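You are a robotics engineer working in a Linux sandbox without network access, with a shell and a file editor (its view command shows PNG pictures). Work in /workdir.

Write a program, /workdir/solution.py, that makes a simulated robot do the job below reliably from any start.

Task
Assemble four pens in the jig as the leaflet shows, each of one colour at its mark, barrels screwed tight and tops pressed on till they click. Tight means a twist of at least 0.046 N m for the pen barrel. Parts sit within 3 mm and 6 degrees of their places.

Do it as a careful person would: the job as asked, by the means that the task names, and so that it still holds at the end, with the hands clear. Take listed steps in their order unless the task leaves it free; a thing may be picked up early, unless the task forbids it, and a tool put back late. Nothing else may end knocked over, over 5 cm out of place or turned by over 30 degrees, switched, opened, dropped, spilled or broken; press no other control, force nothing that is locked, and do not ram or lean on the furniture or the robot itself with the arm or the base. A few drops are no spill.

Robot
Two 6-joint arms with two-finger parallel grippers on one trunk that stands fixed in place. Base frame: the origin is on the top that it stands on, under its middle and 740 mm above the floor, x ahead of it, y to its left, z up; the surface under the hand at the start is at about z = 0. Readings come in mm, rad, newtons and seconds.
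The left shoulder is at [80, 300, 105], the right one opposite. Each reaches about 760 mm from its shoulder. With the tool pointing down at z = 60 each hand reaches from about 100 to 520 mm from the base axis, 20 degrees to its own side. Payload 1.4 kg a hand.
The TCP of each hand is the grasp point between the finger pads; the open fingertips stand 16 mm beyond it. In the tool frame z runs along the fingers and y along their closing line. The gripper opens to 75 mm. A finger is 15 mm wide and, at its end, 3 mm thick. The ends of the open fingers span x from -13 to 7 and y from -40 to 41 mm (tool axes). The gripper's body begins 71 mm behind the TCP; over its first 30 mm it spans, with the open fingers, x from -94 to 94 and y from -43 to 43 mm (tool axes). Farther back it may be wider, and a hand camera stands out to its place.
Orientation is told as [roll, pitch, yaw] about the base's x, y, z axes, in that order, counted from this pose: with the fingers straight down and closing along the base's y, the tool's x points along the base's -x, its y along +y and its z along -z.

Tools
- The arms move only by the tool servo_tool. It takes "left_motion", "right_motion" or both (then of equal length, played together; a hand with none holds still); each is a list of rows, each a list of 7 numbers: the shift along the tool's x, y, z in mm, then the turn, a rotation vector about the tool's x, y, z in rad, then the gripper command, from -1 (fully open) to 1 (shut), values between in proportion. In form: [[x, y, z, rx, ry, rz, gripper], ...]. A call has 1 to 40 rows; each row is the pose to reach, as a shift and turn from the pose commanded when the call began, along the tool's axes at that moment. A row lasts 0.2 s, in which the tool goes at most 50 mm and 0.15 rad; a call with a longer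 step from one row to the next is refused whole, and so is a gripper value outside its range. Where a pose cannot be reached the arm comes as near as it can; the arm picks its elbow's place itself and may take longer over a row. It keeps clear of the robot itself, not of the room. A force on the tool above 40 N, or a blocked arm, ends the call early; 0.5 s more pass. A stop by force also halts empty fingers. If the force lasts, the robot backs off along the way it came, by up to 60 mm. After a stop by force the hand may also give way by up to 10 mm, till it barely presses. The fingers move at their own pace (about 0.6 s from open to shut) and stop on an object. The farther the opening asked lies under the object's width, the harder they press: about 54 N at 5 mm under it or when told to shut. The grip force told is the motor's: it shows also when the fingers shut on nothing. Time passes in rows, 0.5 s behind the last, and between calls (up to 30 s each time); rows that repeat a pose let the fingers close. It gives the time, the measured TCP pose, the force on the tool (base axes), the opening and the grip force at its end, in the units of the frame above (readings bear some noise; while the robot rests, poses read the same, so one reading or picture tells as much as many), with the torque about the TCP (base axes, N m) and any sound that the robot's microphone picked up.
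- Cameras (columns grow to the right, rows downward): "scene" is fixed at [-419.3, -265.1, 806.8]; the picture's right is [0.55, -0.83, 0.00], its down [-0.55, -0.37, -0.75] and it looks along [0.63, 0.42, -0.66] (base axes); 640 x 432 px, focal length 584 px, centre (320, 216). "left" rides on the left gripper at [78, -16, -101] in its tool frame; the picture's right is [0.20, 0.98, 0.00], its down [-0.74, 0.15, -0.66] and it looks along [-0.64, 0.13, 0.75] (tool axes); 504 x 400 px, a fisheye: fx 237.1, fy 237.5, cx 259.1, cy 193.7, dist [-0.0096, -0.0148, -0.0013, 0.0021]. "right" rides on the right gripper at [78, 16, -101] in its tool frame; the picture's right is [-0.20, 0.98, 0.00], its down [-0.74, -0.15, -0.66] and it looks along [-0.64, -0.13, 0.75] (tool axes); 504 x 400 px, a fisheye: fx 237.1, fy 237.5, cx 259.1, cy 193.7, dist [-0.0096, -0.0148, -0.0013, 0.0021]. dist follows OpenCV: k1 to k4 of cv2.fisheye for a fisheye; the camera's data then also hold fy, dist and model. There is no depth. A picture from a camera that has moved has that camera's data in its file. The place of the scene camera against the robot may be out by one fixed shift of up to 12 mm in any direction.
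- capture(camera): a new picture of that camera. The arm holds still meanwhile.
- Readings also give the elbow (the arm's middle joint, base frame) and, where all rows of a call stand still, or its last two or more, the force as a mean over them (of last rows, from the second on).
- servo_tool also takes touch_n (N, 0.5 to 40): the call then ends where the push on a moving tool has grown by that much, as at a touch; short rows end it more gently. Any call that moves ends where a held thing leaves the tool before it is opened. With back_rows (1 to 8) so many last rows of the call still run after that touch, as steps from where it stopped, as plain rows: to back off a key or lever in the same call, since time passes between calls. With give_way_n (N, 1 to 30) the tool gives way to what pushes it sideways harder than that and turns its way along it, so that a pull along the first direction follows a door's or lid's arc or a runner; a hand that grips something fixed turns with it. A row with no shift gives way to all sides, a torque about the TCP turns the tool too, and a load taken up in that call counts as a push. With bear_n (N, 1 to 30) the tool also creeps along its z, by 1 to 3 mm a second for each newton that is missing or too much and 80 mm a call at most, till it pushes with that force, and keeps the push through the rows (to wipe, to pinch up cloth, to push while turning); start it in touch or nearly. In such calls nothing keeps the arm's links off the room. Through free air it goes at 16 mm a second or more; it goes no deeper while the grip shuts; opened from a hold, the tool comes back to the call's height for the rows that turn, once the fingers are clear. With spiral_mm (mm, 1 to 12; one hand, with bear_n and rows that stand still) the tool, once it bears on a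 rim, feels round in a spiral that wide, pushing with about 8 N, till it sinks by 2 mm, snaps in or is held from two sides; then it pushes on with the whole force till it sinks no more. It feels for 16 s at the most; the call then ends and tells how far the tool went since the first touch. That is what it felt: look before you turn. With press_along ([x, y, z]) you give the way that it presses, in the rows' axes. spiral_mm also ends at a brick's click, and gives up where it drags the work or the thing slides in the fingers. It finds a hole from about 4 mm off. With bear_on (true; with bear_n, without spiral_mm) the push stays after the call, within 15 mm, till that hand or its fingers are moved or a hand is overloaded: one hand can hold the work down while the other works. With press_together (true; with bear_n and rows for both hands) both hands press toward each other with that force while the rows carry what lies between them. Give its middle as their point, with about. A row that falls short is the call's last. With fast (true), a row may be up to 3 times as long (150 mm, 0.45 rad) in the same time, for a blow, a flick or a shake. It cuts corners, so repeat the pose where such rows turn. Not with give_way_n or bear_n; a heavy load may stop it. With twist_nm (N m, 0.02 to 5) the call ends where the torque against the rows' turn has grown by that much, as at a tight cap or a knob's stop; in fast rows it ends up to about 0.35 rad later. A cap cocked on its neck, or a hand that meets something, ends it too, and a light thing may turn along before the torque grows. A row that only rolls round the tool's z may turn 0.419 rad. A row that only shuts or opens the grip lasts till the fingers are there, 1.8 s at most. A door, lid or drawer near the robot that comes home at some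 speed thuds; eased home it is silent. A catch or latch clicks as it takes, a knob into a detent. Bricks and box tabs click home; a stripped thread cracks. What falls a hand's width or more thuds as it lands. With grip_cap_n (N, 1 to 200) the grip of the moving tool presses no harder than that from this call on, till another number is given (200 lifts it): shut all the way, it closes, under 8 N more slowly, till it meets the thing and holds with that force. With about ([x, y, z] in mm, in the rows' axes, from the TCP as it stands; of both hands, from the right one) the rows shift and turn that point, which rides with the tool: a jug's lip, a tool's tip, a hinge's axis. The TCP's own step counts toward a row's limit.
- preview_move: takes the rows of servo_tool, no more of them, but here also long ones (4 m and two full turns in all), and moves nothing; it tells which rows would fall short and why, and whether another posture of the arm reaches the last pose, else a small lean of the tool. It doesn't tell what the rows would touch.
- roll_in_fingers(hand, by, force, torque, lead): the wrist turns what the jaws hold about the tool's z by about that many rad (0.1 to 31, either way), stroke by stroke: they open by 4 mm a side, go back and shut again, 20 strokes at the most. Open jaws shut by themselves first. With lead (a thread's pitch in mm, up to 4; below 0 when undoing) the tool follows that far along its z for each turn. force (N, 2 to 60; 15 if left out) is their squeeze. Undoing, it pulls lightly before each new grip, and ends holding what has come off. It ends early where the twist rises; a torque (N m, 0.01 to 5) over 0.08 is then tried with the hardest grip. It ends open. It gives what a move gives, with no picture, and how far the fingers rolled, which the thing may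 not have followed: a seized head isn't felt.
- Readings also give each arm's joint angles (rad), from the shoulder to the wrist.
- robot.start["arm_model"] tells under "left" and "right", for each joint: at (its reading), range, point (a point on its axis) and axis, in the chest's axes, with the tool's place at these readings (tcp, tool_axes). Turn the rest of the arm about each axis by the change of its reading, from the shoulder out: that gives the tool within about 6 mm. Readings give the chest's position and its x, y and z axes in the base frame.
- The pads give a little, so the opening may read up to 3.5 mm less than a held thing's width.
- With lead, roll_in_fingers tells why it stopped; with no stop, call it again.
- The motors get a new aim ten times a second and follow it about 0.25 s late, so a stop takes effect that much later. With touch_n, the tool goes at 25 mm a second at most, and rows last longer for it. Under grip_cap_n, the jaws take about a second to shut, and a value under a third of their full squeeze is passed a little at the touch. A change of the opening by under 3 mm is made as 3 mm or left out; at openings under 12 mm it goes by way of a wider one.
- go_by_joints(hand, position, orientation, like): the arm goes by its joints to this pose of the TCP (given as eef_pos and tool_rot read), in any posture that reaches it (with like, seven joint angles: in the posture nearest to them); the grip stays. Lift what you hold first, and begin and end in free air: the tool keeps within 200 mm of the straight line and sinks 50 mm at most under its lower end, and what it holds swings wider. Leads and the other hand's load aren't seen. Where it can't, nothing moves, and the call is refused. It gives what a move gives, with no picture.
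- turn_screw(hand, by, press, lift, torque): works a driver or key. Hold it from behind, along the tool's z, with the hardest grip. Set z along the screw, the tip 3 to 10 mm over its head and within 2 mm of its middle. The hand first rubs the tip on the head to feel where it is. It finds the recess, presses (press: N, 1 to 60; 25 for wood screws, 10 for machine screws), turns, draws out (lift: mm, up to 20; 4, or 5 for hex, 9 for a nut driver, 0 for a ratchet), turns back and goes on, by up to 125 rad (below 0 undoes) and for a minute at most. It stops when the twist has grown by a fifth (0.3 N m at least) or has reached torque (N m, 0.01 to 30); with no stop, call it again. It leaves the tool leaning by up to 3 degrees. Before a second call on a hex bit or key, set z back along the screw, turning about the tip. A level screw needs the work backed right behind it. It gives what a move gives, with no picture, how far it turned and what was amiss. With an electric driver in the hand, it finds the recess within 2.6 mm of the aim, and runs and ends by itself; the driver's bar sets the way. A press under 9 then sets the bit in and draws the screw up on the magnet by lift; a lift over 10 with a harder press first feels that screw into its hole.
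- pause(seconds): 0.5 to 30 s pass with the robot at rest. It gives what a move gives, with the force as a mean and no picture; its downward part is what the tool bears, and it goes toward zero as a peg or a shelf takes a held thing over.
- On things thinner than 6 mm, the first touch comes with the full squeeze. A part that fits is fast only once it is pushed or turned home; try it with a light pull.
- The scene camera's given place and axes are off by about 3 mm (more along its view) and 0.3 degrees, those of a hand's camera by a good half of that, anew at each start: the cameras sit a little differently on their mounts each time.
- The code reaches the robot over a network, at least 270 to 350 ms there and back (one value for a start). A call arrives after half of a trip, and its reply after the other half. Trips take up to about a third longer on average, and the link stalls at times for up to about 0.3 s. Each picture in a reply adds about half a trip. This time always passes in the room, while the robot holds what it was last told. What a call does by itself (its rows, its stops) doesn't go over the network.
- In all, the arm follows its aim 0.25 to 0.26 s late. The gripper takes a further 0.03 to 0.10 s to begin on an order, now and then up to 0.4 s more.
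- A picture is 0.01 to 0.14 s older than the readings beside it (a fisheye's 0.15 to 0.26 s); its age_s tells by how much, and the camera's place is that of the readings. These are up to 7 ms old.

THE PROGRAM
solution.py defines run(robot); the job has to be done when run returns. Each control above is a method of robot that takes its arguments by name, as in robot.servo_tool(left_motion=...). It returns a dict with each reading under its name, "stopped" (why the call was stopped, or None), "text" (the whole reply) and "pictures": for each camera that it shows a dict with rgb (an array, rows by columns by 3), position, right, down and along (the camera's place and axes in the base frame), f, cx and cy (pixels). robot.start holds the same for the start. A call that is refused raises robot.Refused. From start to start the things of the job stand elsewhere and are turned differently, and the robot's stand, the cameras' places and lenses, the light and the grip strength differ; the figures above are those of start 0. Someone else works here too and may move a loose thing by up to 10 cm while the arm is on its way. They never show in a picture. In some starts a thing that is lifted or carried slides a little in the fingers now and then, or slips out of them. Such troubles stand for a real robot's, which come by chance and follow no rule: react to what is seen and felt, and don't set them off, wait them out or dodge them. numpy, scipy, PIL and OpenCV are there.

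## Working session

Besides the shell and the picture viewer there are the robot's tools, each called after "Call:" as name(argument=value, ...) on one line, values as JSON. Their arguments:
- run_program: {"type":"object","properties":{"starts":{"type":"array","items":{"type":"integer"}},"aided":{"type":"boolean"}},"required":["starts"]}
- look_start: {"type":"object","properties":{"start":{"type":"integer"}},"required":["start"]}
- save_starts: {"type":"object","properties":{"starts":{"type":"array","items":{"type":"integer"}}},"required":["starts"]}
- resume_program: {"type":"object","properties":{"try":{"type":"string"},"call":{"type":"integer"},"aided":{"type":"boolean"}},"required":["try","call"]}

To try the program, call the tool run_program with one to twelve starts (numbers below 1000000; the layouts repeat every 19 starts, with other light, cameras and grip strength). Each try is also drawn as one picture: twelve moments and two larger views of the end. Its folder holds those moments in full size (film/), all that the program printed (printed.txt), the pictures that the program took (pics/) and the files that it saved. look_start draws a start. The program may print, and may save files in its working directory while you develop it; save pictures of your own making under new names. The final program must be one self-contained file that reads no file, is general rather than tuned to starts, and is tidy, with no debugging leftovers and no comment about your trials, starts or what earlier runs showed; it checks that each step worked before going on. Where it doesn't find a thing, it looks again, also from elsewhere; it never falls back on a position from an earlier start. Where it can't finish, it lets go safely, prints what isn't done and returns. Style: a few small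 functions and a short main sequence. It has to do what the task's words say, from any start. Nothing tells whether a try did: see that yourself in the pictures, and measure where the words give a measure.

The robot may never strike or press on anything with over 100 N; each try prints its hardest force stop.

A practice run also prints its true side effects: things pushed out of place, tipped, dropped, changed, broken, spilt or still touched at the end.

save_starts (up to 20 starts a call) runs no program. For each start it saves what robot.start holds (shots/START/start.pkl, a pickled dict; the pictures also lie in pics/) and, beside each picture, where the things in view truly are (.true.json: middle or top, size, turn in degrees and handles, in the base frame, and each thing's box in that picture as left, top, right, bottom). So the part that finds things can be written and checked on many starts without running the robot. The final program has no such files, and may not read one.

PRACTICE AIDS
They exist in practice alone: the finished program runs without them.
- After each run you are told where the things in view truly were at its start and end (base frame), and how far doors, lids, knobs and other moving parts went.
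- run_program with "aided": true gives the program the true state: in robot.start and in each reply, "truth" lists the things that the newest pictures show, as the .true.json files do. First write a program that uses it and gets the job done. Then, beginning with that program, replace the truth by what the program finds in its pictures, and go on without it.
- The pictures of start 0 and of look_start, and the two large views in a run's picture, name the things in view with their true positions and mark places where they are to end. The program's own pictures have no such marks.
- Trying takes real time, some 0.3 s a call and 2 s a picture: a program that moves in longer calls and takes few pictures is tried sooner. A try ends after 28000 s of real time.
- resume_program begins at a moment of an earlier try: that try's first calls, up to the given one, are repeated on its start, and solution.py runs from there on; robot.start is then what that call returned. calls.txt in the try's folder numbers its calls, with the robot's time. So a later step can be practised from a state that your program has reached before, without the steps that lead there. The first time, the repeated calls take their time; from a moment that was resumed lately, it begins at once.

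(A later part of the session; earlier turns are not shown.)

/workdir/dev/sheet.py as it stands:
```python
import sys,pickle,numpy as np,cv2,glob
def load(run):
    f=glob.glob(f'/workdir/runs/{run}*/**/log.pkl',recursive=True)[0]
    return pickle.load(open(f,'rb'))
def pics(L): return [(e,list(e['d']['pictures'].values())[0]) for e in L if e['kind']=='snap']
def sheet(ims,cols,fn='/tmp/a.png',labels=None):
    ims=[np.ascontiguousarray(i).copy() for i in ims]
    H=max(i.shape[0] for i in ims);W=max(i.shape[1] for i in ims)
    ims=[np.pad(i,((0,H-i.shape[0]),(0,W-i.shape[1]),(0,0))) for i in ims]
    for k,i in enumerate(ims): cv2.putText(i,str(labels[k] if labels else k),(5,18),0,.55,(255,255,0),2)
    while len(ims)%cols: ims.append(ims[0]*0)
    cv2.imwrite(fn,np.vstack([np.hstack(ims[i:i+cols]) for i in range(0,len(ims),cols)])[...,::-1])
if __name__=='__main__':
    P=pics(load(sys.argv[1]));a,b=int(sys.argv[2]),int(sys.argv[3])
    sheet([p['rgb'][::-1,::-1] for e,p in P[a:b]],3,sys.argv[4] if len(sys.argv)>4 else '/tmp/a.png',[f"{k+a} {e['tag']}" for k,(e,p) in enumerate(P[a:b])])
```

```bash
cd /workdir/dev; cat src/3_arm.py
```

```text
# ---------------------------------------------------------------- arms

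FRICTION = np.array([12, 20, -25, 18, 11, -13]) / 1000  # how far each joint trails its command, rad
STIFFNESS = np.array([80, 80, 80, 10, 10, 10]) * 1000  # N mm per rad
WRIST_LAG = np.array([0, 0, 0, 0.6, 0.6, 0.6])  # rows by which the wrist is later than the arm
OPEN = 75
PINCH = frame(8 * Z)  # the middle of the pads, in the tool's frame


class Arm:
    """One arm. Its true joint angles are its readings plus an offset that the pictures tell."""

    def __init__(self, robot, side):
        self.robot, self.side = robot, side
        model = robot.start["arm_model"][side]
        chest = frame_of(robot.start["chest position"], robot.start["chest axes"])
        self.used = [k for k, axis in enumerate(model["axis"]) if any(axis)]
        axes = np.array(model["axis"])[self.used] @ chest[:3, :3].T
        self.axes = axes / norm(axes, axis=1, keepdims=True)
        self.pivots = apply(chest, model["point"])[self.used]
        self.rest = np.array(model["at"])[self.used]
        self.limits = np.array(model["range"])[self.used].T
        self.rest_pose = chest @ frame_of(model["tcp"], model["tool_axes"])
        self.offset, self.doubt = np.zeros(6), 0.04
        self.outward = np.sign(self.pivots[0, 1])
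        self.opening, self.held, self.hold, self.heard = OPEN, None, None, ""
        self.read(robot.start)
        self.resync()
        self.nominal_mount = inv(self.command) @ self.camera_pose(robot.start["pictures"][side])
        self.mount = self.nominal_mount

    def forward(self, joints):
        """The tool's pose, and each joint's twist."""
        pose, twists = np.eye(4), []
        for axis, pivot, angle in zip(self.axes, self.pivots, joints - self.rest):
            twists.append(hinge(pose[:3, :3] @ axis, apply(pose, pivot)))
            pose = pose @ frame(pivot, axis * angle) @ frame(-pivot)
        return pose @ self.rest_pose, np.array(twists)

    def inverse(self, pose, joints=None):
        if joints is None:
            joints = self.rest - np.eye(6)[0] * bearing(pose[:3, 3] - self.pivots[0])
        for _ in range(40):
            now, twists = self.forward(joints)
            turn = turn_of(pose @ inv(now))
            error = np.r_[turn, pose[:3, 3] - now[:3, 3] - np.cross(turn, now[:3, 3])]
            step = np.linalg.lstsq(twists.T, error, rcond=None)[0]
            joints = joints + step / max(1, abs(step).max() / 0.4)
            if abs(step).max() < 1e-4:
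                return joints
        return joints + np.inf

    def margin(self, pose):
        """How far the joints stay from their limits at a true pose."""
        joints = self.inverse(pose) - self.offset
        return min((joints - self.limits[0]).min(), (self.limits[1] - joints).min())

    @staticmethod
    def camera_pose(picture):
        return frame_of(picture["position"], [picture[k] for k in ("right", "down", "along")])

    def read(self, reply):
        self.reply = reply
        turn = Rotation.from_euler("xyz", reply[self.side + "_tool_rot"]).as_rotvec()
        self.joints = self.inverse(frame(reply[self.side + "_eef_pos"], turn) @ FINGERS_DOWN,
                                   np.array(reply[self.side + "_joint angles"])[self.used])
        self.width = reply[self.side + "_grip_width"]
        self.twist = reply[self.side + "_ft_torque"][2]
        self.heard += "".join(line for line in reply.get("text", "").splitlines() if line.startswith("heard"))

    @property
    def pose(self):
        return self.forward(self.joints + self.offset)[0]

    @property
    def aimed_pose(self):
        return self.forward(self.aim + self.offset)[0]

    def view(self):
        picture = self.robot.capture(camera=self.side)["pictures"][self.side]
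        view = View(picture, self.pose @ self.mount, Body("hand", "black", hand_shape(self.width), self.pose))
        view.arm, view.joints = self, self.joints
        return view

    def looseness(self, view):
        """The freedom of a view, and of what its hand holds, through the joints' offsets."""
        twists = self.forward(view.joints + self.offset)[1]
        return Freedom([view, view.hand] + [self.held] * bool(self.held), twists * self.doubt)

    def learn(self, view):
        self.offset = self.inverse(view.hand.pose, view.joints + self.offset) - view.joints

    def calibrate(self, views):
        """Finds the camera's place on the hand from the outline of the open fingers."""
        hand = Body("hand", "black", hand_shape(OPEN), np.eye(4))
        seen = [View(view.picture, self.mount, hand) for view in views]
        fit(seen, [hand], [], [play_of(seen, self.mount, [2] * 3, [0.002] * 3)], (10, 7, 4, 3, 2))
        self.mount = seen[0].pose
        for view in views:
            view.pose = view.hand.pose @ self.mount

    def play(self, path, **options):
        """Runs through joint commands, one a row. False if the robot cut them short."""
        for first in range(0, len(path), 40):
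            poses = [self.forward(joints)[0] for joints in path[first:first + 40]]
            steps = [inv(self.command) @ pose for pose in poses]
            rows = [np.r_[s[:3, 3], turn_of(s), 1 - 2 * self.opening / OPEN].tolist() for s in steps]
            self.read(self.robot.servo_tool(**{self.side + "_motion": rows}, **options))
            self.command, self.aim = poses[-1], path[first:first + 40][-1]
            if self.reply["stopped"] or "out of reach" in self.reply["text"]:
                self.resync()
                return False
        return True

    def resync(self):
        """After a move that the robot steered itself, the command is taken to be where the arm is."""
        self.command, self.aim, self.settled = self.forward(self.joints)[0], self.joints, 0

    def line(self, pose, pace=25, swing=0.08):
        """Joint commands along the straight line to a true pose, in steps of mm and rad."""
        joints, start = self.aim + self.offset, self.aimed_pose
        step = inv(start) @ pose
        count = int(max(norm(step[:3, 3]) / pace, norm(turn_of(step)) / swing)) + 1
        path = []
        for share in np.arange(1, count + 1) / count:
            joints = self.inverse(start @ frame(step[:3, 3] * share, turn_of(step) * share), joints)
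            path.append(joints - self.offset)
        return path

    def arc(self, pose):
        """Joint commands that go evenly to a true pose; they stay within the joints' limits."""
        goal = self.inverse(pose) - self.offset
        twists = self.forward(self.aim)[1]
        sweep = abs(goal - self.aim)
        reach = norm(twists[:, 3:] + np.cross(twists[:, :3], self.command[:3, 3]), axis=1)
        count = int(max(sweep @ reach / 36, norm(sweep) / 0.07)) + 1
        return list(np.linspace(self.aim, goal, count + 1)[1:])

    def lead(self, path):
        """A path's commands, each ahead by as much as the moving joints trail."""
        steps = np.diff([self.aim] + path, axis=0)
        pace = abs(steps).max(1, keepdims=True) + 1e-4
        return list(path + 0.75 * abs(FRICTION) * np.clip(steps / pace * 10, -1, 1))

    def follow(self, commands, **options):
        if not np.isfinite(commands).all():
            raise Trouble(f"the {self.side} arm cannot reach that far")
        if not self.play(commands, **options):
            raise Trouble(f"the {self.side} arm did not get through: {self.reply['stopped'] or 'out of reach'}")

    def move(self, path, shake=0.0, rest=2):
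        commands = self.lead(path)
        commands += commands[-1:] * rest
        self.follow([q + FRICTION * shake * (-1) ** (k // 2) for k, q in enumerate(commands)] + path[-1:])

    def settle(self, path, swings=12):
        """Follows a path and ends in a dying shake, which works the joints' friction off."""
        sizes = np.linspace(1.3, 0.6, swings) * (-1) ** np.arange(swings)
        self.follow(self.lead(path) + [path[-1] + FRICTION * size for size in np.repeat(sizes, 2)] + path[-1:])
        self.settled += 1
        self.command = self.forward(self.aim + (self.joints - self.aim) / min(self.settled, 4))[0]

    def grip(self, opening, force=200):
        self.opening = opening
        self.play([self.aim] * (3 if opening else 9), grip_cap_n=force)

    def roll(self, pose, swing, opening, force=200):
        """Sets the fingers, then rolls the tool to a pose. Returns the twist that is left on it."""
        self.opening = opening
        path = self.line(pose, swing=swing)
        commands = self.lead(path)
        early = list(commands + WRIST_LAG * np.diff([self.aim] + path, axis=0))
        self.follow([self.aim] * (2 if opening else 6) + early + commands[-1:] * 4, fast=True, grip_cap_n=force)
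        self.aim = path[-1]
        return abs(self.twist)

    def press(self, joints, force):
        """From a posture, bears straight down on the pads' middle with so many newtons."""
        pose, twists = self.forward(joints + self.offset)
        lever = (twists[:, 3:] + np.cross(twists[:, :3], (pose @ PINCH)[:3, 3]))[:, 2]
        goal = joints - force * lever / STIFFNESS
        self.follow(list(np.linspace(self.aim, goal, 6)[1:]) + [goal] * 3)

    def heading(self, pose):
        """The compass direction from the arm's base to a pose."""
        return bearing(pose[:3, 3] - self.pivots[0])

    def raised(self, pose, height):
        """The tool over a pose at some height, leaning out as far as it must to get there."""
        axis = frame(turn=Z * self.heading(pose))[:3, 1]
        for lean in np.arange(0, 0.9, 0.04):
            above = frame(turn=-axis * lean) @ pose
            above[:3, 3] = *pose[:2, 3], max(height, pose[2, 3])
            if self.margin(above) > 0.06:
                return above
        raise Trouble(f"the {self.side} arm cannot reach over {pose[:2, 3].round()}")

    def travel(self, pose, height):
        """Up to a height, over, and down to a pose."""
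        start = self.aimed_pose
        for stop in self.raised(start, height), self.raised(pose, height), pose:
            if not np.allclose(stop, self.aimed_pose, atol=0.02):
                self.move(self.arc(stop), rest=1)
```

```bash
cd /workdir/dev; cat src/4_bench.py
```

```text
# ---------------------------------------------------------------- finding things

# Where the left hand looks from (x, y, z, heading); the right one does so mirrored.
VIEWPOINTS = [(205, 105, 160, 0), (195, 200, 165, 0), (215, 320, 165, 0), (270, 170, 160, -0.6),
              (280, 80, 160, 0), (280, 260, 170, 0), (175, 120, 160, 0), (290, 350, 170, -0.2)]
ROOM = 215  # kept between the two hands


def patches(view, colour):
    """Middles and areas of a colour's patches."""
    _, _, stats, middles = cv2.connectedComponentsWithStats((view.labels == colour).astype(np.uint8))
    keep = 1 + np.flatnonzero(stats[1:, cv2.CC_STAT_AREA] >= 20)
    return middles[keep], stats[keep, cv2.CC_STAT_AREA]


def make_row(kind, pose, colours):
    """A rack or the jig, followed by the four things in it."""
    pitch, foot, _ = ROWS[kind]
    return [Body("fixture", "black", FIXTURES[kind], pose)] + [
        Body(kind, colour, SHAPES[kind], pose @ frame((pitch * (k - 1.5), 0, foot)))
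        for k, colour in enumerate(colours)]


def row_guesses(view, kind):
    """Rows that a blue, a red and a green patch at the right spacing may belong to."""
    pitch, _, height = ROWS[kind]
    spots = [view.drop(patches(view, k)[0], height)[:, :2] @ (1, 1j) for k in range(3)]
    for trio in itertools.product(*[s[(abs(s) < 650) & (s.real > 50)] for s in spots]):
        trio = np.array(trio)
        for slots in itertools.permutations(range(4), 3):
            places = pitch * (np.array(slots) - 1.5)
            spread = places - places.mean()
            direction = spread @ trio / (spread @ spread)
            middle = trio.mean() - direction * places.mean()
            forward = -direction.imag if kind == "mark" else direction.real
            if forward > 0 and abs(abs(direction) - 1) < 0.2 and abs(middle + direction * places - trio).max() < 6:
                colours = [COLOURS[slots.index(k)] if k in slots else "black" for k in range(4)]
                yield make_row(kind, frame((middle.real, middle.imag, 0), Z * np.angle(direction)), colours)


def likeness(view, row):
    """How well a row, moved within the camera's doubt, matches the picture: 0 to 1."""
    freedom = play_of(row, row[0].pose, (3, 3, 10), (0.03, 0.05, 0.03))
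    align([view], row[1:], row, freedom)
    support = fit([view], row[1:], row, [freedom], (4, 2))
    points, _, index = view.features(row[1:], row, outline=True)
    shares = []
    for k, body in enumerate(row[1:]):
        pixels = view.project(points[index == k]).astype(np.float32)
        if len(pixels) < 15:
            return 0
        shares.append(support[body] / len(pixels))
        if body.colour != "black":
            middles, areas = patches(view, COLOURS.index(body.colour))
            ratio = areas[np.argmin(norm(middles - pixels.mean(0), axis=1))] / cv2.contourArea(cv2.convexHull(pixels))
            shares[-1] *= min(ratio, 1 / ratio)
    centre = row[0].pose[:3, 3]
    level = frame(centre - (centre - view.pose[:3, 3]) * centre[2] / (centre[2] - view.pose[2, 3]),
                  Z * bearing(row[0].pose[:, 0])) @ inv(row[0].pose)
    for body in row:
        body.pose = level @ body.pose
    return np.mean(shares) * (min(shares) > 0.1)


def sightings(view, kinds):
    """The rows that a view may show, each with its likeness."""
    guesses = [row for kind in kinds for row in row_guesses(view, kind)
               if norm((row[0].pose - view.pose)[:2, 3]) < 300]
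    return [(score, row) for row in guesses if (score := likeness(view, row)) > 0.4]


def best_rows(guesses):
    """One row of each kind, the likeliest first, no two in the same place."""
    rows = {}
    for _, row in sorted(guesses, key=lambda guess: -guess[0]):
        gaps = [apply(inv(other[0].pose), row[0].pose[:3, 3])[:2] for other in rows.values()]
        if all(abs(gap / (120, 36)).max() > 1 for gap in gaps):
            rows.setdefault(row[1].kind, row)
    return rows


class Bench:
    """Both arms, and where everything is as far as the pictures have told."""

    def __init__(self, robot):
        self.arms = [Arm(robot, "left"), Arm(robot, "right")]
        self.rows = {}
        self.pens = {colour: [] for colour in COLOURS}
        self.wobbles = {}

    @property
    def bodies(self):
        return [body for row in self.rows.values() for body in row]

    @property
    def landmarks(self):
        held = [arm.held for arm in self.arms]
        return [body for body in self.bodies if body not in held]

    def part(self, kind, colour):
        return next(body for body in self.rows[kind][1:] if body.colour == colour)

    def socket(self, colour):
        """The pose of the socket behind a colour's mark, at the height of the table."""
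        return self.part("mark", colour).pose @ frame((0, 28.8, -ROWS["mark"][1]))

    def other(self, arm):
        return self.arms[arm is self.arms[0]]

    def by_distance(self, pose):
        return sorted(self.arms, key=lambda arm: norm(pose[:2, 3] - arm.pivots[0, :2]))

    def clearance(self, arm):
        """The height at which a hand, with what it holds, passes over everything."""
        tops = [apply(body.pose, solid.points)[:, 2].max() for body in self.landmarks for solid in body.solids]
        return max(tops, default=125) + 15 + (norm(arm.hold[:3, 3]) if arm.held else 18)

    def stand_by(self, arm, pose):
        """Sets a hand beside a place, out of the other's way, with its camera on that place."""
        x, y, z = pose[:3, 3]
        spot = np.array([min(x + 20, 300), y + ROOM * arm.outward, np.clip(z + 50, self.clearance(arm), 190)])
        if norm(spot - arm.aimed_pose[:3, 3]) > 15:
            arm.travel(frame(spot) @ attitude(-0.55 * arm.outward, 0.35), self.clearance(arm))

    def go(self, arm, pose):
        """Takes a hand over everything to a pose; the other one makes room first."""
        other = self.other(arm)
        if (other.aimed_pose[1, 3] - pose[1, 3]) * other.outward < ROOM - 15:
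            self.stand_by(other, pose)
        arm.travel(pose, self.clearance(arm))

    def survey(self):
        """Finds the jig and the racks, looking from more places while any is missing."""
        views, guesses = [], []
        for number, (x, y, z, heading) in enumerate(VIEWPOINTS):
            for arm in self.arms:
                self.go(arm, frame((x, y * arm.outward, z)) @ attitude(heading * arm.outward, 0.2))
                views.append(arm.view())
                arm.calibrate([view for view in views if view.arm is arm])
                guesses += sightings(views[-1], ROWS)
            rough = best_rows(guesses)
            if number >= 2 and len(rough) == len(ROWS):
                self.chart(views, rough)
                if len(self.rows) == len(ROWS):
                    return self.centre(views)
        raise Trouble("could not find the jig and all four racks")

    def chart(self, views, rough):
        """Ties the views together by the rows that they share, adding each row as it comes up."""
        self.rows = {}
        for number, view in enumerate(views * 2):
            view.hand.pose = view.arm.forward(view.joints + view.arm.offset)[0]
            view.pose = view.hand.pose @ view.arm.mount
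            if self.rows:
                align([view], self.bodies, self.bodies, view.arm.looseness(view))
                fit([view], self.bodies, self.bodies, [view.arm.looseness(view)])
            guesses = sightings(view, [kind for kind in ROWS if kind not in self.rows])
            self.rows.update(best_rows([(score, row) for score, row in guesses
                                        if norm((row[0].pose - rough[row[1].kind][0].pose)[:2, 3]) < 40]))
            if self.rows:
                self.adjust(views[:number + 1])
                view.arm.learn(view)
                view.arm.doubt = 0.02
        self.find_hexagons(views)

    def adjust(self, views):
        rows = [play_of(row, row[0].pose, (10, 10, 0), (0, 0, 0.05)) for row in self.rows.values()]
        leans = [play_of([part], part.pose, (0.3, 0.3, 0), (0.02, 0.02, 0)) for part in self.rows.get("refill", [])[1:]]
        fit(views, self.bodies, self.bodies, [v.arm.looseness(v) for v in views] + rows + leans, (7, 5, 3, 2))

    def find_hexagons(self, views):
        """How each grip is turned shows in its width from different sides."""
        for grip in self.rows.get("grip", [])[1:]:
            start, results = grip.pose, []
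            for angle in np.radians(np.arange(0, 60, 12)):
                grip.pose = start @ frame(turn=Z * angle)
                freedom = play_of([grip], grip.pose, (0.3, 0.3, 0), (0, 0, 0.2))
                results.append((fit(views, [grip], self.bodies, [freedom], (2, 2))[grip], grip.pose))
            grip.pose = max(results, key=lambda result: result[0])[1]

    def centre(self, views):
        """Shifts the whole map to where each arm's joint offsets come out most alike in all views."""
        def shift(x):
            return frame((x[0], x[1], 0), Z * x[2] / 300)

        def misfit(x):
            offsets = [np.array([arm.inverse(shift(x) @ v.hand.pose, v.joints) - v.joints
                                 for v in views if v.arm is arm]) for arm in self.arms]
            return np.concatenate([(o - 0.9 * o.mean(0)).ravel() for o in offsets])

        best = shift(least_squares(misfit, np.ones(3), diff_step=0.01).x)
        for thing in self.bodies + views + [view.hand for view in views]:
            thing.pose = best @ thing.pose
        for view in views:
            view.arm.learn(view)
            view.arm.doubt = 0.012

    def seat(self, part, height):
        """Notes that a part is in its pen, which has some play in its socket, as the part has in the pen."""
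        pen, socket = self.pens[part.colour], self.socket(part.colour)
        base = pen[0].pose if pen else socket
        part.pose = base @ upright(Z * (height - base[2, 3]), bearing((inv(base) @ part.pose)[:, 0]))
        if part not in pen:
            pen.append(part)
        if len(pen) == 1:
            self.wobbles[part.colour] = [play_of(pen, socket @ frame(20 * Z), (0.3, 0.3, 0), (0.025, 0.025, 0))]
        else:
            self.wobbles[part.colour][1:] = [play_of([part], part.pose, (0.2, 0.2, 0), (0.012, 0.012, 0))]

    def look(self, arms, colour, loose=()):
        """Takes a picture with each arm; updates the arms, what they hold, the pens and the loose freedoms."""
        views = [arm.view() for arm in arms]
        bodies = self.bodies + [view.hand for view in views]
        holders = [view for view in views if view.arm.held]
        for view in holders:
            view.arm.held.pose = view.hand.pose @ view.arm.hold
        freedoms = [view.arm.looseness(view) for view in views]
        for view, freedom in zip(views, freedoms):
            align([view], self.landmarks, bodies, freedom)
        if len(self.pens[colour]) > 1:
            align(views, self.pens[colour], bodies, self.wobbles[colour][0])
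        for view in holders:
            freedoms.append(play_of([view.arm.held], view.hand.pose @ PINCH, (1, 0.3, 1.5), (0.015, 0.04, 0.02)))
            align(views, [view.arm.held], bodies, freedoms[-1])
        self.support = fit(views, self.bodies, bodies, [*freedoms, *sum(self.wobbles.values(), []), *loose])
        for view in views:
            view.arm.learn(view)
        for view in holders:
            view.arm.hold = inv(view.hand.pose) @ view.arm.held.pose
        self.views = views
```

```bash
cd /workdir/dev; cat src/5_job.py; cat hook.py; cat build.py; cat dbg.py
```

```text
# ---------------------------------------------------------------- the job

# Heights on the part: pinch, nose (the end that goes in first). The hand's heading at the rack, turned inward.
# Heights over the table: mouth (what the nose goes into), seat (the part's foot when it is in).
# symmetry: the turn after which the part fits again. slack: how far the nose may be off the mouth.
Recipe = namedtuple("Recipe", "pinch nose width squeeze heading symmetry mouth seat slack")
RECIPES = {
    "grip": Recipe(42, 0, 12.5, 25, 0.6, np.pi / 3, 34, 4, 2.0),
    "refill": Recipe(86, 0, 4.7, 20, 0.5, 0.01, 64, 18, 1.3),
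    "barrel": Recipe(59, 0, 12.8, 25, 0.7, 0.01, 116, 59, 1.3),
    "top": Recipe(40, 22, 12.0, 50, 1.22, 2 * np.pi, 126, 96.5, 0.7),
}
HOVER = 11  # of a part's foot over the mouth, on arrival
SCREWED_SEAT = 56
TIGHT = 0.07  # N m over the wrist's own friction; the task asks for 0.046


def turned(pose, hold, heading, symmetry):
    """A part's pose, turned by whole symmetries till the hand that holds it points nearest to heading."""
    now = bearing(-(pose @ inv(hold))[:3, 0])
    return pose @ frame(turn=Z * symmetry * np.round(wrap(heading - now) / symmetry))


def on_axis(bench, colour, height):
    """An upright pose on a pen's axis, turned as the parts are to be."""
    pen, socket = bench.pens[colour], bench.socket(colour)
    guide = pen[-1].pose if pen else socket
    return upright(apply(guide, Z * (height - guide[2, 3])), bearing(socket[:, 1]))


def carrying(bench, arm, part, height):
    """The tool's pose that puts the held part's nose on its pen's axis at some height."""
    recipe, place = RECIPES[part.kind], on_axis(bench, part.colour, height)
    return turned(place, arm.hold, arm.heading(place), recipe.symmetry) @ frame(-Z * recipe.nose) @ inv(arm.hold)


def plan_grasp(bench, part):
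    """The arm, and its pose on the part, that reach both rack and pen with the least lean."""
    recipe, start = RECIPES[part.kind], upright(part.point(0), bearing(part.pose[:, 0]))
    place = on_axis(bench, part.colour, recipe.mouth + HOVER)
    for most, arm in itertools.product((0.55, 0.8), bench.by_distance(start)):
        heading = -arm.outward * recipe.heading
        for tilt in np.arange(0.1, most, 0.04):
            hold = PINCH @ inv(attitude(heading * (part.kind == "top"), tilt)) @ frame(-Z * recipe.pinch)
            grasp = turned(start, hold, heading, recipe.symmetry) @ inv(hold)
            end = turned(place, hold, arm.heading(place), recipe.symmetry) @ inv(hold)
            if min(arm.margin(frame(35 * Z) @ grasp), arm.margin(end)) > 0.09:
                return arm, frame(-apply(start, Z * recipe.pinch)) @ grasp
    raise Trouble("it is out of reach")


def approach(bench, arm, part, grasp, loose=()):
    """Brings the open fingers round a part. grasp is the tool's pose about the point to pinch."""
    def goal():
        return frame(part.point(RECIPES[part.kind].pinch)) @ grasp

    arm.opening = 40
    bench.go(arm, arm.raised(goal(), goal()[2, 3] + 35))
    for _ in range(7):
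        bench.look([arm], part.colour, loose)
        if bench.support[part] < 5:
            raise Trouble("it is not where it was seen")
        if (abs(apply(inv(arm.pose), goal()[:3, 3])) < (1.8, 1.4, 2.0)).all():
            return
        arm.settle(arm.line(goal(), 12))
    raise Trouble("the hand does not come to rest at it")


def check_hold(arm, part):
    if abs(arm.width - RECIPES[part.kind].width) > 2:
        arm.held = None
        raise Trouble("it is not in the fingers")


def pick(bench, part):
    """Draws a part out of its rack; returns the arm that holds it."""
    recipe = RECIPES[part.kind]
    arm, grasp = plan_grasp(bench, part)
    approach(bench, arm, part, grasp, [play_of([part], part.pose, (0.5, 0.5, 0), (0.01, 0.01, 0))])
    arm.hold = inv(arm.pose) @ part.pose
    arm.hold[1, 3] -= apply(arm.hold, Z * recipe.pinch)[1]
    arm.grip(0, recipe.squeeze)
    check_hold(arm, part)
    arm.held = part
    arm.move(arm.line(frame(36 * Z) @ arm.aimed_pose, 6), rest=1)
    check_hold(arm, part)
    return arm


def nose(arm, part):
    return apply(arm.pose @ arm.hold, Z * RECIPES[part.kind].nose)


def line_up(bench, arm, part, eyes):
    """Hovers the held part's nose just over the mouth that it goes into."""
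    recipe = RECIPES[part.kind]

    def miss():
        return norm((nose(arm, part) - on_axis(bench, part.colour, recipe.mouth)[:3, 3])[:2])

    for _ in range(6):
        for _ in range(4):
            arm.settle(arm.line(carrying(bench, arm, part, recipe.mouth + 5), 8))
            if miss() < recipe.slack:
                break
        bench.look(eyes, part.colour)
        if miss() < 1.25 * recipe.slack:
            return
    raise Trouble("the hand does not come to rest over its pen")


def lower(bench, arm, part, height, pace, **manner):
    """Lowers the nose along the pen's axis; returns by how much it stays too high."""
    arm.move(arm.line(carrying(bench, arm, part, height), pace), **manner)
    check_hold(arm, part)
    return nose(arm, part)[2] - height


def slide_in(bench, arm, part):
    """Slides a lined-up part down to its seat, jiggling it where it sticks."""
    recipe = RECIPES[part.kind]
    bottom = recipe.seat + recipe.nose
    entry = max(recipe.mouth - 10, bottom)
    if lower(bench, arm, part, entry, 1.5) > 4.5 and lower(bench, arm, part, entry, 1, shake=1, rest=16) > 4.5:
        return False
    if entry > bottom + 14:
        lower(bench, arm, part, bottom + 14, 4)
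    left = lower(bench, arm, part, bottom - 4, 1.5, shake=0.6, rest=6) - 4
    for angle in (0, 0.1, -0.1, 0.25, -0.25, 0.5, -0.5)[:7 if part.kind == "grip" else 2]:
        if left < 3:
            break
        pose = carrying(bench, arm, part, bottom - 4) @ arm.hold @ frame(turn=Z * angle) @ inv(arm.hold)
        arm.move(arm.line(pose, swing=0.03), shake=1, rest=10)
        left = nose(arm, part)[2] - bottom
    return left < 3.5


def click(arm):
    """Presses a top harder and harder till it is heard to snap in."""
    posture = arm.joints
    for force in (14, 22, 28, 34, 38):
        arm.press(posture, force)
        if "snap" in arm.heard:
            break
    arm.press(posture, 0)
    return "snap" in arm.heard


def insert(bench, arm, part):
    recipe, eye = RECIPES[part.kind], bench.other(arm)
    eyes = [arm] if part.kind == "grip" else [arm, eye]
    arm.heard = ""
    for _ in range(5):
        bench.go(arm, carrying(bench, arm, part, recipe.mouth + recipe.nose + HOVER))
        check_hold(arm, part)
        if eye in eyes:
            bench.stand_by(eye, on_axis(bench, part.colour, recipe.mouth))
        bench.look(eyes, part.colour)
        if part.kind == "top":  # keeps the clip off the barrel's rim
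            aside = frame(2 * -arm.held.pose[:3, 1] * (1, 1, 0))
            arm.settle(arm.line(aside @ carrying(bench, arm, part, recipe.mouth + recipe.nose + 6)))
            arm.move(arm.line(aside @ carrying(bench, arm, part, recipe.mouth + 8), 3))
        line_up(bench, arm, part, eyes)
        if slide_in(bench, arm, part) and (part.kind != "top" or click(arm)):
            bench.look(eyes, part.colour)
            if norm(part.point(0) - on_axis(bench, part.colour, recipe.seat)[:3, 3]) < 3.5:
                break
        arm.move(arm.line(carrying(bench, arm, part, recipe.mouth + recipe.nose + HOVER), 5))
    else:
        raise Trouble("it does not go in")
    arm.grip(36)
    arm.held = None
    bench.seat(part, recipe.seat)
    arm.move(arm.line(frame(30 * Z) @ arm.aimed_pose, 8), rest=1)


def screw(bench, colour):
    """Turns a barrel down in strokes, till the fingers slip on it at more than the twist that is asked."""
    barrel, socket = bench.pens[colour][2], bench.socket(colour)
    arm = bench.by_distance(socket)[0]
    heading = arm.heading(socket)

    def grasp(roll, height):
        return frame(apply(socket, Z * height)) @ attitude(heading + roll, 0) @ inv(PINCH)

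    approach(bench, arm, barrel, attitude(heading, 0) @ inv(PINCH))
    frictions, tight = [], 0
    for stroke in range(16):
        frictions.append(arm.roll(grasp(1.45, 116), 0.26, 32))
        twist = arm.roll(grasp(-1.45, 113), 0.2, 0, np.clip(4 * stroke + 2, 28, 42))
        tight = tight + 1 if twist - np.median(frictions) > TIGHT else 0
        if stroke >= 7 and tight >= 2:
            break
    arm.roll(grasp(0, 116), 0.26, 36)
    bench.look([arm], colour, [play_of([barrel], barrel.pose, (0, 0, 3), ())])
    bench.seat(barrel, SCREWED_SEAT)
    if tight < 2:
        raise Trouble("it does not get tight")


def run(robot):
    bench = Bench(robot)
    bench.survey()
    for kind in RECIPES:
        rack = bench.rows[kind][0].pose
        order = sorted(COLOURS, key=lambda colour: -norm((bench.socket(colour) - rack)[:2, 3]))
        for colour in order:
            part = bench.part(kind, colour)
            insert(bench, pick(bench, part), part)
        if kind == "barrel":
            for colour in order[::-1]:
                screw(bench, colour)
    for arm in bench.arms:
        arm.opening = OPEN
        arm.travel(frame((240, 260 * arm.outward, 190)) @ attitude(0, 0.3), bench.clearance(arm))
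import sys, pickle, copy, time, glob
np.set_printoptions(suppress=True, linewidth=200, precision=2)
LOG = []
CALLS = []
BASE = [0]
TIMES = {}
T0 = time.time()
def snap(bench, tag, views=None):
    views = views or bench.views
    LOG.append(dict(tag=tag, time=bench.arms[0].reply.get('time'), call=BASE[0] + len(CALLS),
        views=[dict(picture=v.picture, pose=v.pose.copy(), hand=v.hand.pose.copy(), width=v.width if hasattr(v,'width') else 75, side=v.arm.side, joints=v.joints, truth=getattr(v,'truth',None)) for v in views],
        bodies=[(k, b.kind, b.colour, b.pose.copy()) for k, row in bench.rows.items() for b in row],
        pens={c: [p.kind for p in pen] for c, pen in bench.pens.items()}, wobbles={c: [(f.twists, f.amount.copy()) for f in fs] for c, fs in bench.wobbles.items()},
        arms=[dict({k: copy.deepcopy(v) for k, v in vars(a).items() if k not in ('robot', 'held', 'reply')}, held=str(a.held)) for a in bench.arms]))
def revive(robot, run, k):
    e = pickle.load(open(sorted(glob.glob(f'/workdir/runs/{run}*/log.pkl'))[-1], 'rb'))['log'][k]
    b = Bench.__new__(Bench); b.rows = {}; BASE[0] = e['call']
    for row, kind, c, p in e['bodies']:
        b.rows.setdefault(row, []).append(Body(kind, c, FIXTURES[row] if kind == 'fixture' else SHAPES[kind], p))
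    b.pens = {c: [b.part(kind, c) for kind in pen] for c, pen in e['pens'].items()}
    b.wobbles = {}
    for c, fs in e['wobbles'].items():
        b.wobbles[c] = [Freedom(m, f[0].T) for m, f in zip((b.pens[c], b.pens[c][-1:]), fs)]
        for w, f in zip(b.wobbles[c], fs): w.amount = f[1]
    b.arms = []
    for d in e['arms']:
        a = Arm.__new__(Arm); vars(a).update(d); a.robot = robot; a.reply = {}
        a.held = next((x for x in b.bodies if str(x) == d['held']), None); b.arms.append(a)
    return b
class Spy:
    def __init__(s, robot): s.r = robot; s.start = robot.start; s.Refused = robot.Refused; s.last = None; s.t = robot.start.get('time', 0)
    def __getattr__(s, name):
        def call(**kw):
            t = time.time()
            d = getattr(s.r, name)(**kw); s.last = d
            T = TIMES.setdefault(name, [0, 0., 0]); T[0] += 1; T[1] += time.time() - t; T[2] += len(kw.get('left_motion', kw.get('right_motion', [])))
            CALLS.append((name, kw, {k: v for k, v in d.items() if k != 'pictures'}))
            if d.get('stopped'): print('   STOP', name, d['stopped'])
            extra = [l for l in d.get('text', '').split('\n') if any(w in l.lower() for w in ('sound', 'heard', 'short', 'slip', 'left the'))]
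            if extra: print('   TEXT', BASE[0] + len(CALLS), extra)
            return d
        return call
_view = Arm.view
def view_(s):
    v = _view(s); v.width = s.width; v.truth = s.robot.last.get('truth'); return v
Arm.view = view_
_centre = Bench.centre
def centre_(s, views):
    _centre(s, views); snap(s, 'survey', views)
    for k, row in s.rows.items():
        print(k, row[0].pose[:2, 3], np.degrees(bearing(row[0].pose[:, 0])).round(1), [b.colour for b in row[1:]],
              np.degrees([bearing(b.pose[:, 0]) for b in row[1:]]) % 60 if k == 'grip' else '')
    for v in views: print(v.arm.side, 1000 * (v.arm.inverse(v.hand.pose, v.joints) - v.joints))
    for a in s.arms: print('mount', (a.mount - a.nominal_mount)[:3, 3])
Bench.centre = centre_
def dump():
    print('TIMES', TIMES, 'total', time.time() - T0, 'cpu', time.process_time())
    pickle.dump(dict(log=LOG, calls=CALLS), open('log.pkl', 'wb'))

STATE = dict(part=None, step='')
def truth_of(bench, part):
    T = [t for v in bench.views for t in (v.truth or []) if part.kind in t['name']]
    if T:
        t = min(T, key=lambda t: norm(np.array(t['centre']) - part.point({'grip': 30, 'refill': 49, 'barrel': 35, 'top': 27}[part.kind]) + (11, -2, 0)))
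        return t['centre'], t['yaw'], t['tilt'], t['foot_top_z']
_look = Bench.look
def look_(s, arms, *a, **k):
    r = _look(s, arms, *a, **k); part = STATE['part']; snap(s, f"{STATE['step']} {part}"); arm = arms[0]
    msg = f"  look {len(LOG) - 1} call {LOG[-1]['call']} sup {s.support.get(part, 0):.0f}/{sum(s.support.values()):.0f}"
    if arm.held is part and part:
        rc = RECIPES[part.kind]; m = on_axis(s, part.colour, rc.mouth)[:3, 3]
        msg += f" miss {nose(arm, part) - m} lean {part.pose[:2, 2]} hold {apply(inv(PINCH) @ arm.hold, Z * rc.pinch)} {arm.hold[:2, 2]} pen {(m - s.socket(part.colour)[:3, 3])[:2]} foot {part.point(0)[2]:.1f}"
    elif part:
        msg += f" miss {apply(inv(arm.pose @ PINCH), part.point(RECIPES[part.kind].pinch))} foot {part.point(0)[2]:.1f} lean {part.pose[:2, 2]} off {(1000 * arm.offset).round()}"
    if part and truth_of(s, part): msg += f" TRUE {truth_of(s, part)}"
    print(msg); return r
Bench.look = look_
def trace(name, before=None, after=None, owner=None):
    f = getattr(owner, name) if owner else globals()[name]
    def g(*a, **k):
        if before: before(*a, **k)
        r = f(*a, **k)
        if after: after(r, *a, **k)
        return r
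    if owner: setattr(owner, name, g)
    else: globals()[name] = g
def begin(step):
    def f(bench, *a, **k):
        part = next((x for x in a if isinstance(x, Body)), None) or bench.pens[a[0]][2]
        STATE.update(part=part, step=step); print(f"{step.upper()} {part} call {BASE[0] + len(CALLS)} robot {CALLS[-1][2].get('time') if CALLS else 0} real {time.time() - T0:.0f}", flush=True)
    return f
for name in ('pick', 'insert', 'screw'): trace(name, begin(name))
trace('plan_grasp', after=lambda r, *a: print('  plan', r[0].side, 'tilt %.0f heading %.0f' % (np.degrees(np.arccos(-r[1][2, 2])), np.degrees(bearing(-r[1][:3, 0])))))
trace('lower', after=lambda r, bench, arm, part, height, *a, **k: print(f"  lower {height} left {r:.1f} off {(nose(arm, part) - on_axis(bench, part.colour, height)[:3, 3])[:2]} F {arm.reply[arm.side + '_wrist_force']} w {arm.width}"))
trace('settle', after=lambda r, arm, *a, **k: print('    settle', (arm.pose - arm.aimed_pose)[:3, 3], 1000 * (arm.joints - arm.aim)), owner=Arm)
trace('roll', after=lambda r, arm, pose, swing, opening, *a: print('    roll', opening, a, r, (arm.pose - arm.aimed_pose)[:3, 3], (1000 * (arm.joints - arm.aim)).round(), arm.width, arm.reply[arm.side + '_gripper_force']), owner=Arm)
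trace('press', after=lambda r, arm, q, F: print('    press', F, arm.reply[arm.side + '_wrist_force'], (1000 * (arm.joints - q)).round(), arm.heard), owner=Arm)
trace('grip', after=lambda r, arm, *a: print('    grip', a, arm.width, arm.reply[arm.side + '_gripper_force']), owner=Arm)
_run = run
def run(robot):
    try: _run(Spy(robot))
    finally: dump()
import sys,glob
src=''.join(open(f).read() for f in sorted(glob.glob('/workdir/dev/src/*.py')))
open('/workdir/dev/core.py','w').write(src)
extra=''.join('\n\n'+open('/workdir/dev/'+f).read() for f in sys.argv[1:])
open('/workdir/solution.py','w').write(src.rstrip('\n')+'\n'+extra)
from core import *
import pickle,time,glob
from sheet import sheet
np.set_printoptions(suppress=True,linewidth=200,precision=2)
class Fake:
    def __init__(s,start): s.start=start
def overlay(v,bodies,s=3,hand=True,targets=None):
    im=cv2.resize((255*(v.picture['rgb']/255.)**.75).astype('uint8'),None,fx=s,fy=s,interpolation=cv2.INTER_CUBIC)
    B=list(dict.fromkeys(list(bodies)+[v.hand]*hand))
    for b in B:
        for so in b.solids:
            V=apply(b.pose,so.points)
            P,_=silhouette(V,v.pose[:3,3],1.0)
            ok=v.visible(P,np.full(len(P),hash((b,so))),bodies,0.)
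            for p in (v.project(P[ok])+.5)*s-.5: cv2.circle(im,(int(round(p[0])),int(round(p[1]))),0,(255,255,0) if so.dark else (0,255,255),-1)
    return im[::-1,::-1]
def viewof(arm,pic):
    arm.robot.capture=lambda camera:{'pictures':{camera:pic}}
    return arm.view()
def loadlog(run):
    f=sorted(glob.glob(f'/workdir/runs/{run}*/log.pkl'))[-1];return pickle.load(open(f,'rb'))
def restore(e):
    B=[Body(kind,c,FIXTURES[k] if kind=='fixture' else SHAPES[kind],p) for k,kind,c,p in e['bodies']]
    V=[View(v['picture'],v['pose'],Body('hand','black',hand_shape(v['width']),v['hand'])) for v in e['views']]
    return B,V
def show(run,ks,s=2,cols=2,crop=None,fn='/tmp/a.png',plain=False):
    L=loadlog(run)['log'] if isinstance(run,str) else run;ims=[];lab=[]
    for k in ks:
        e=L[k];B,V=restore(e)
        for v,d in zip(V,e['views']):
            im=overlay(v,[] if plain else B+([w.hand for w in V] if len(V)<3 else []),s,hand=not plain)
            if crop is not None:
                if callable(crop): c,w,h=crop(e,B,v,d)
                else: c,w,h=np.array(crop[:2]),crop[2],crop[3]
                im=cv2.getRectSubPix(np.ascontiguousarray(im),(int(w*s),int(h*s)),tuple(map(float,np.array(c)*s)))
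            ims.append(im);lab.append(f"{k} {e['tag']} {d['side']}")
    sheet(ims,cols,fn,lab)
def around(name,height,w,h):
    def f(e,B,v,d):
        b=[b for b in B if str(b)==name][0];return np.array([503,399])-v.project(b.point(height)),w,h
    return f
```

```bash
cd /workdir/dev; python3 build.py hook.py
```

```text
(no output)
```

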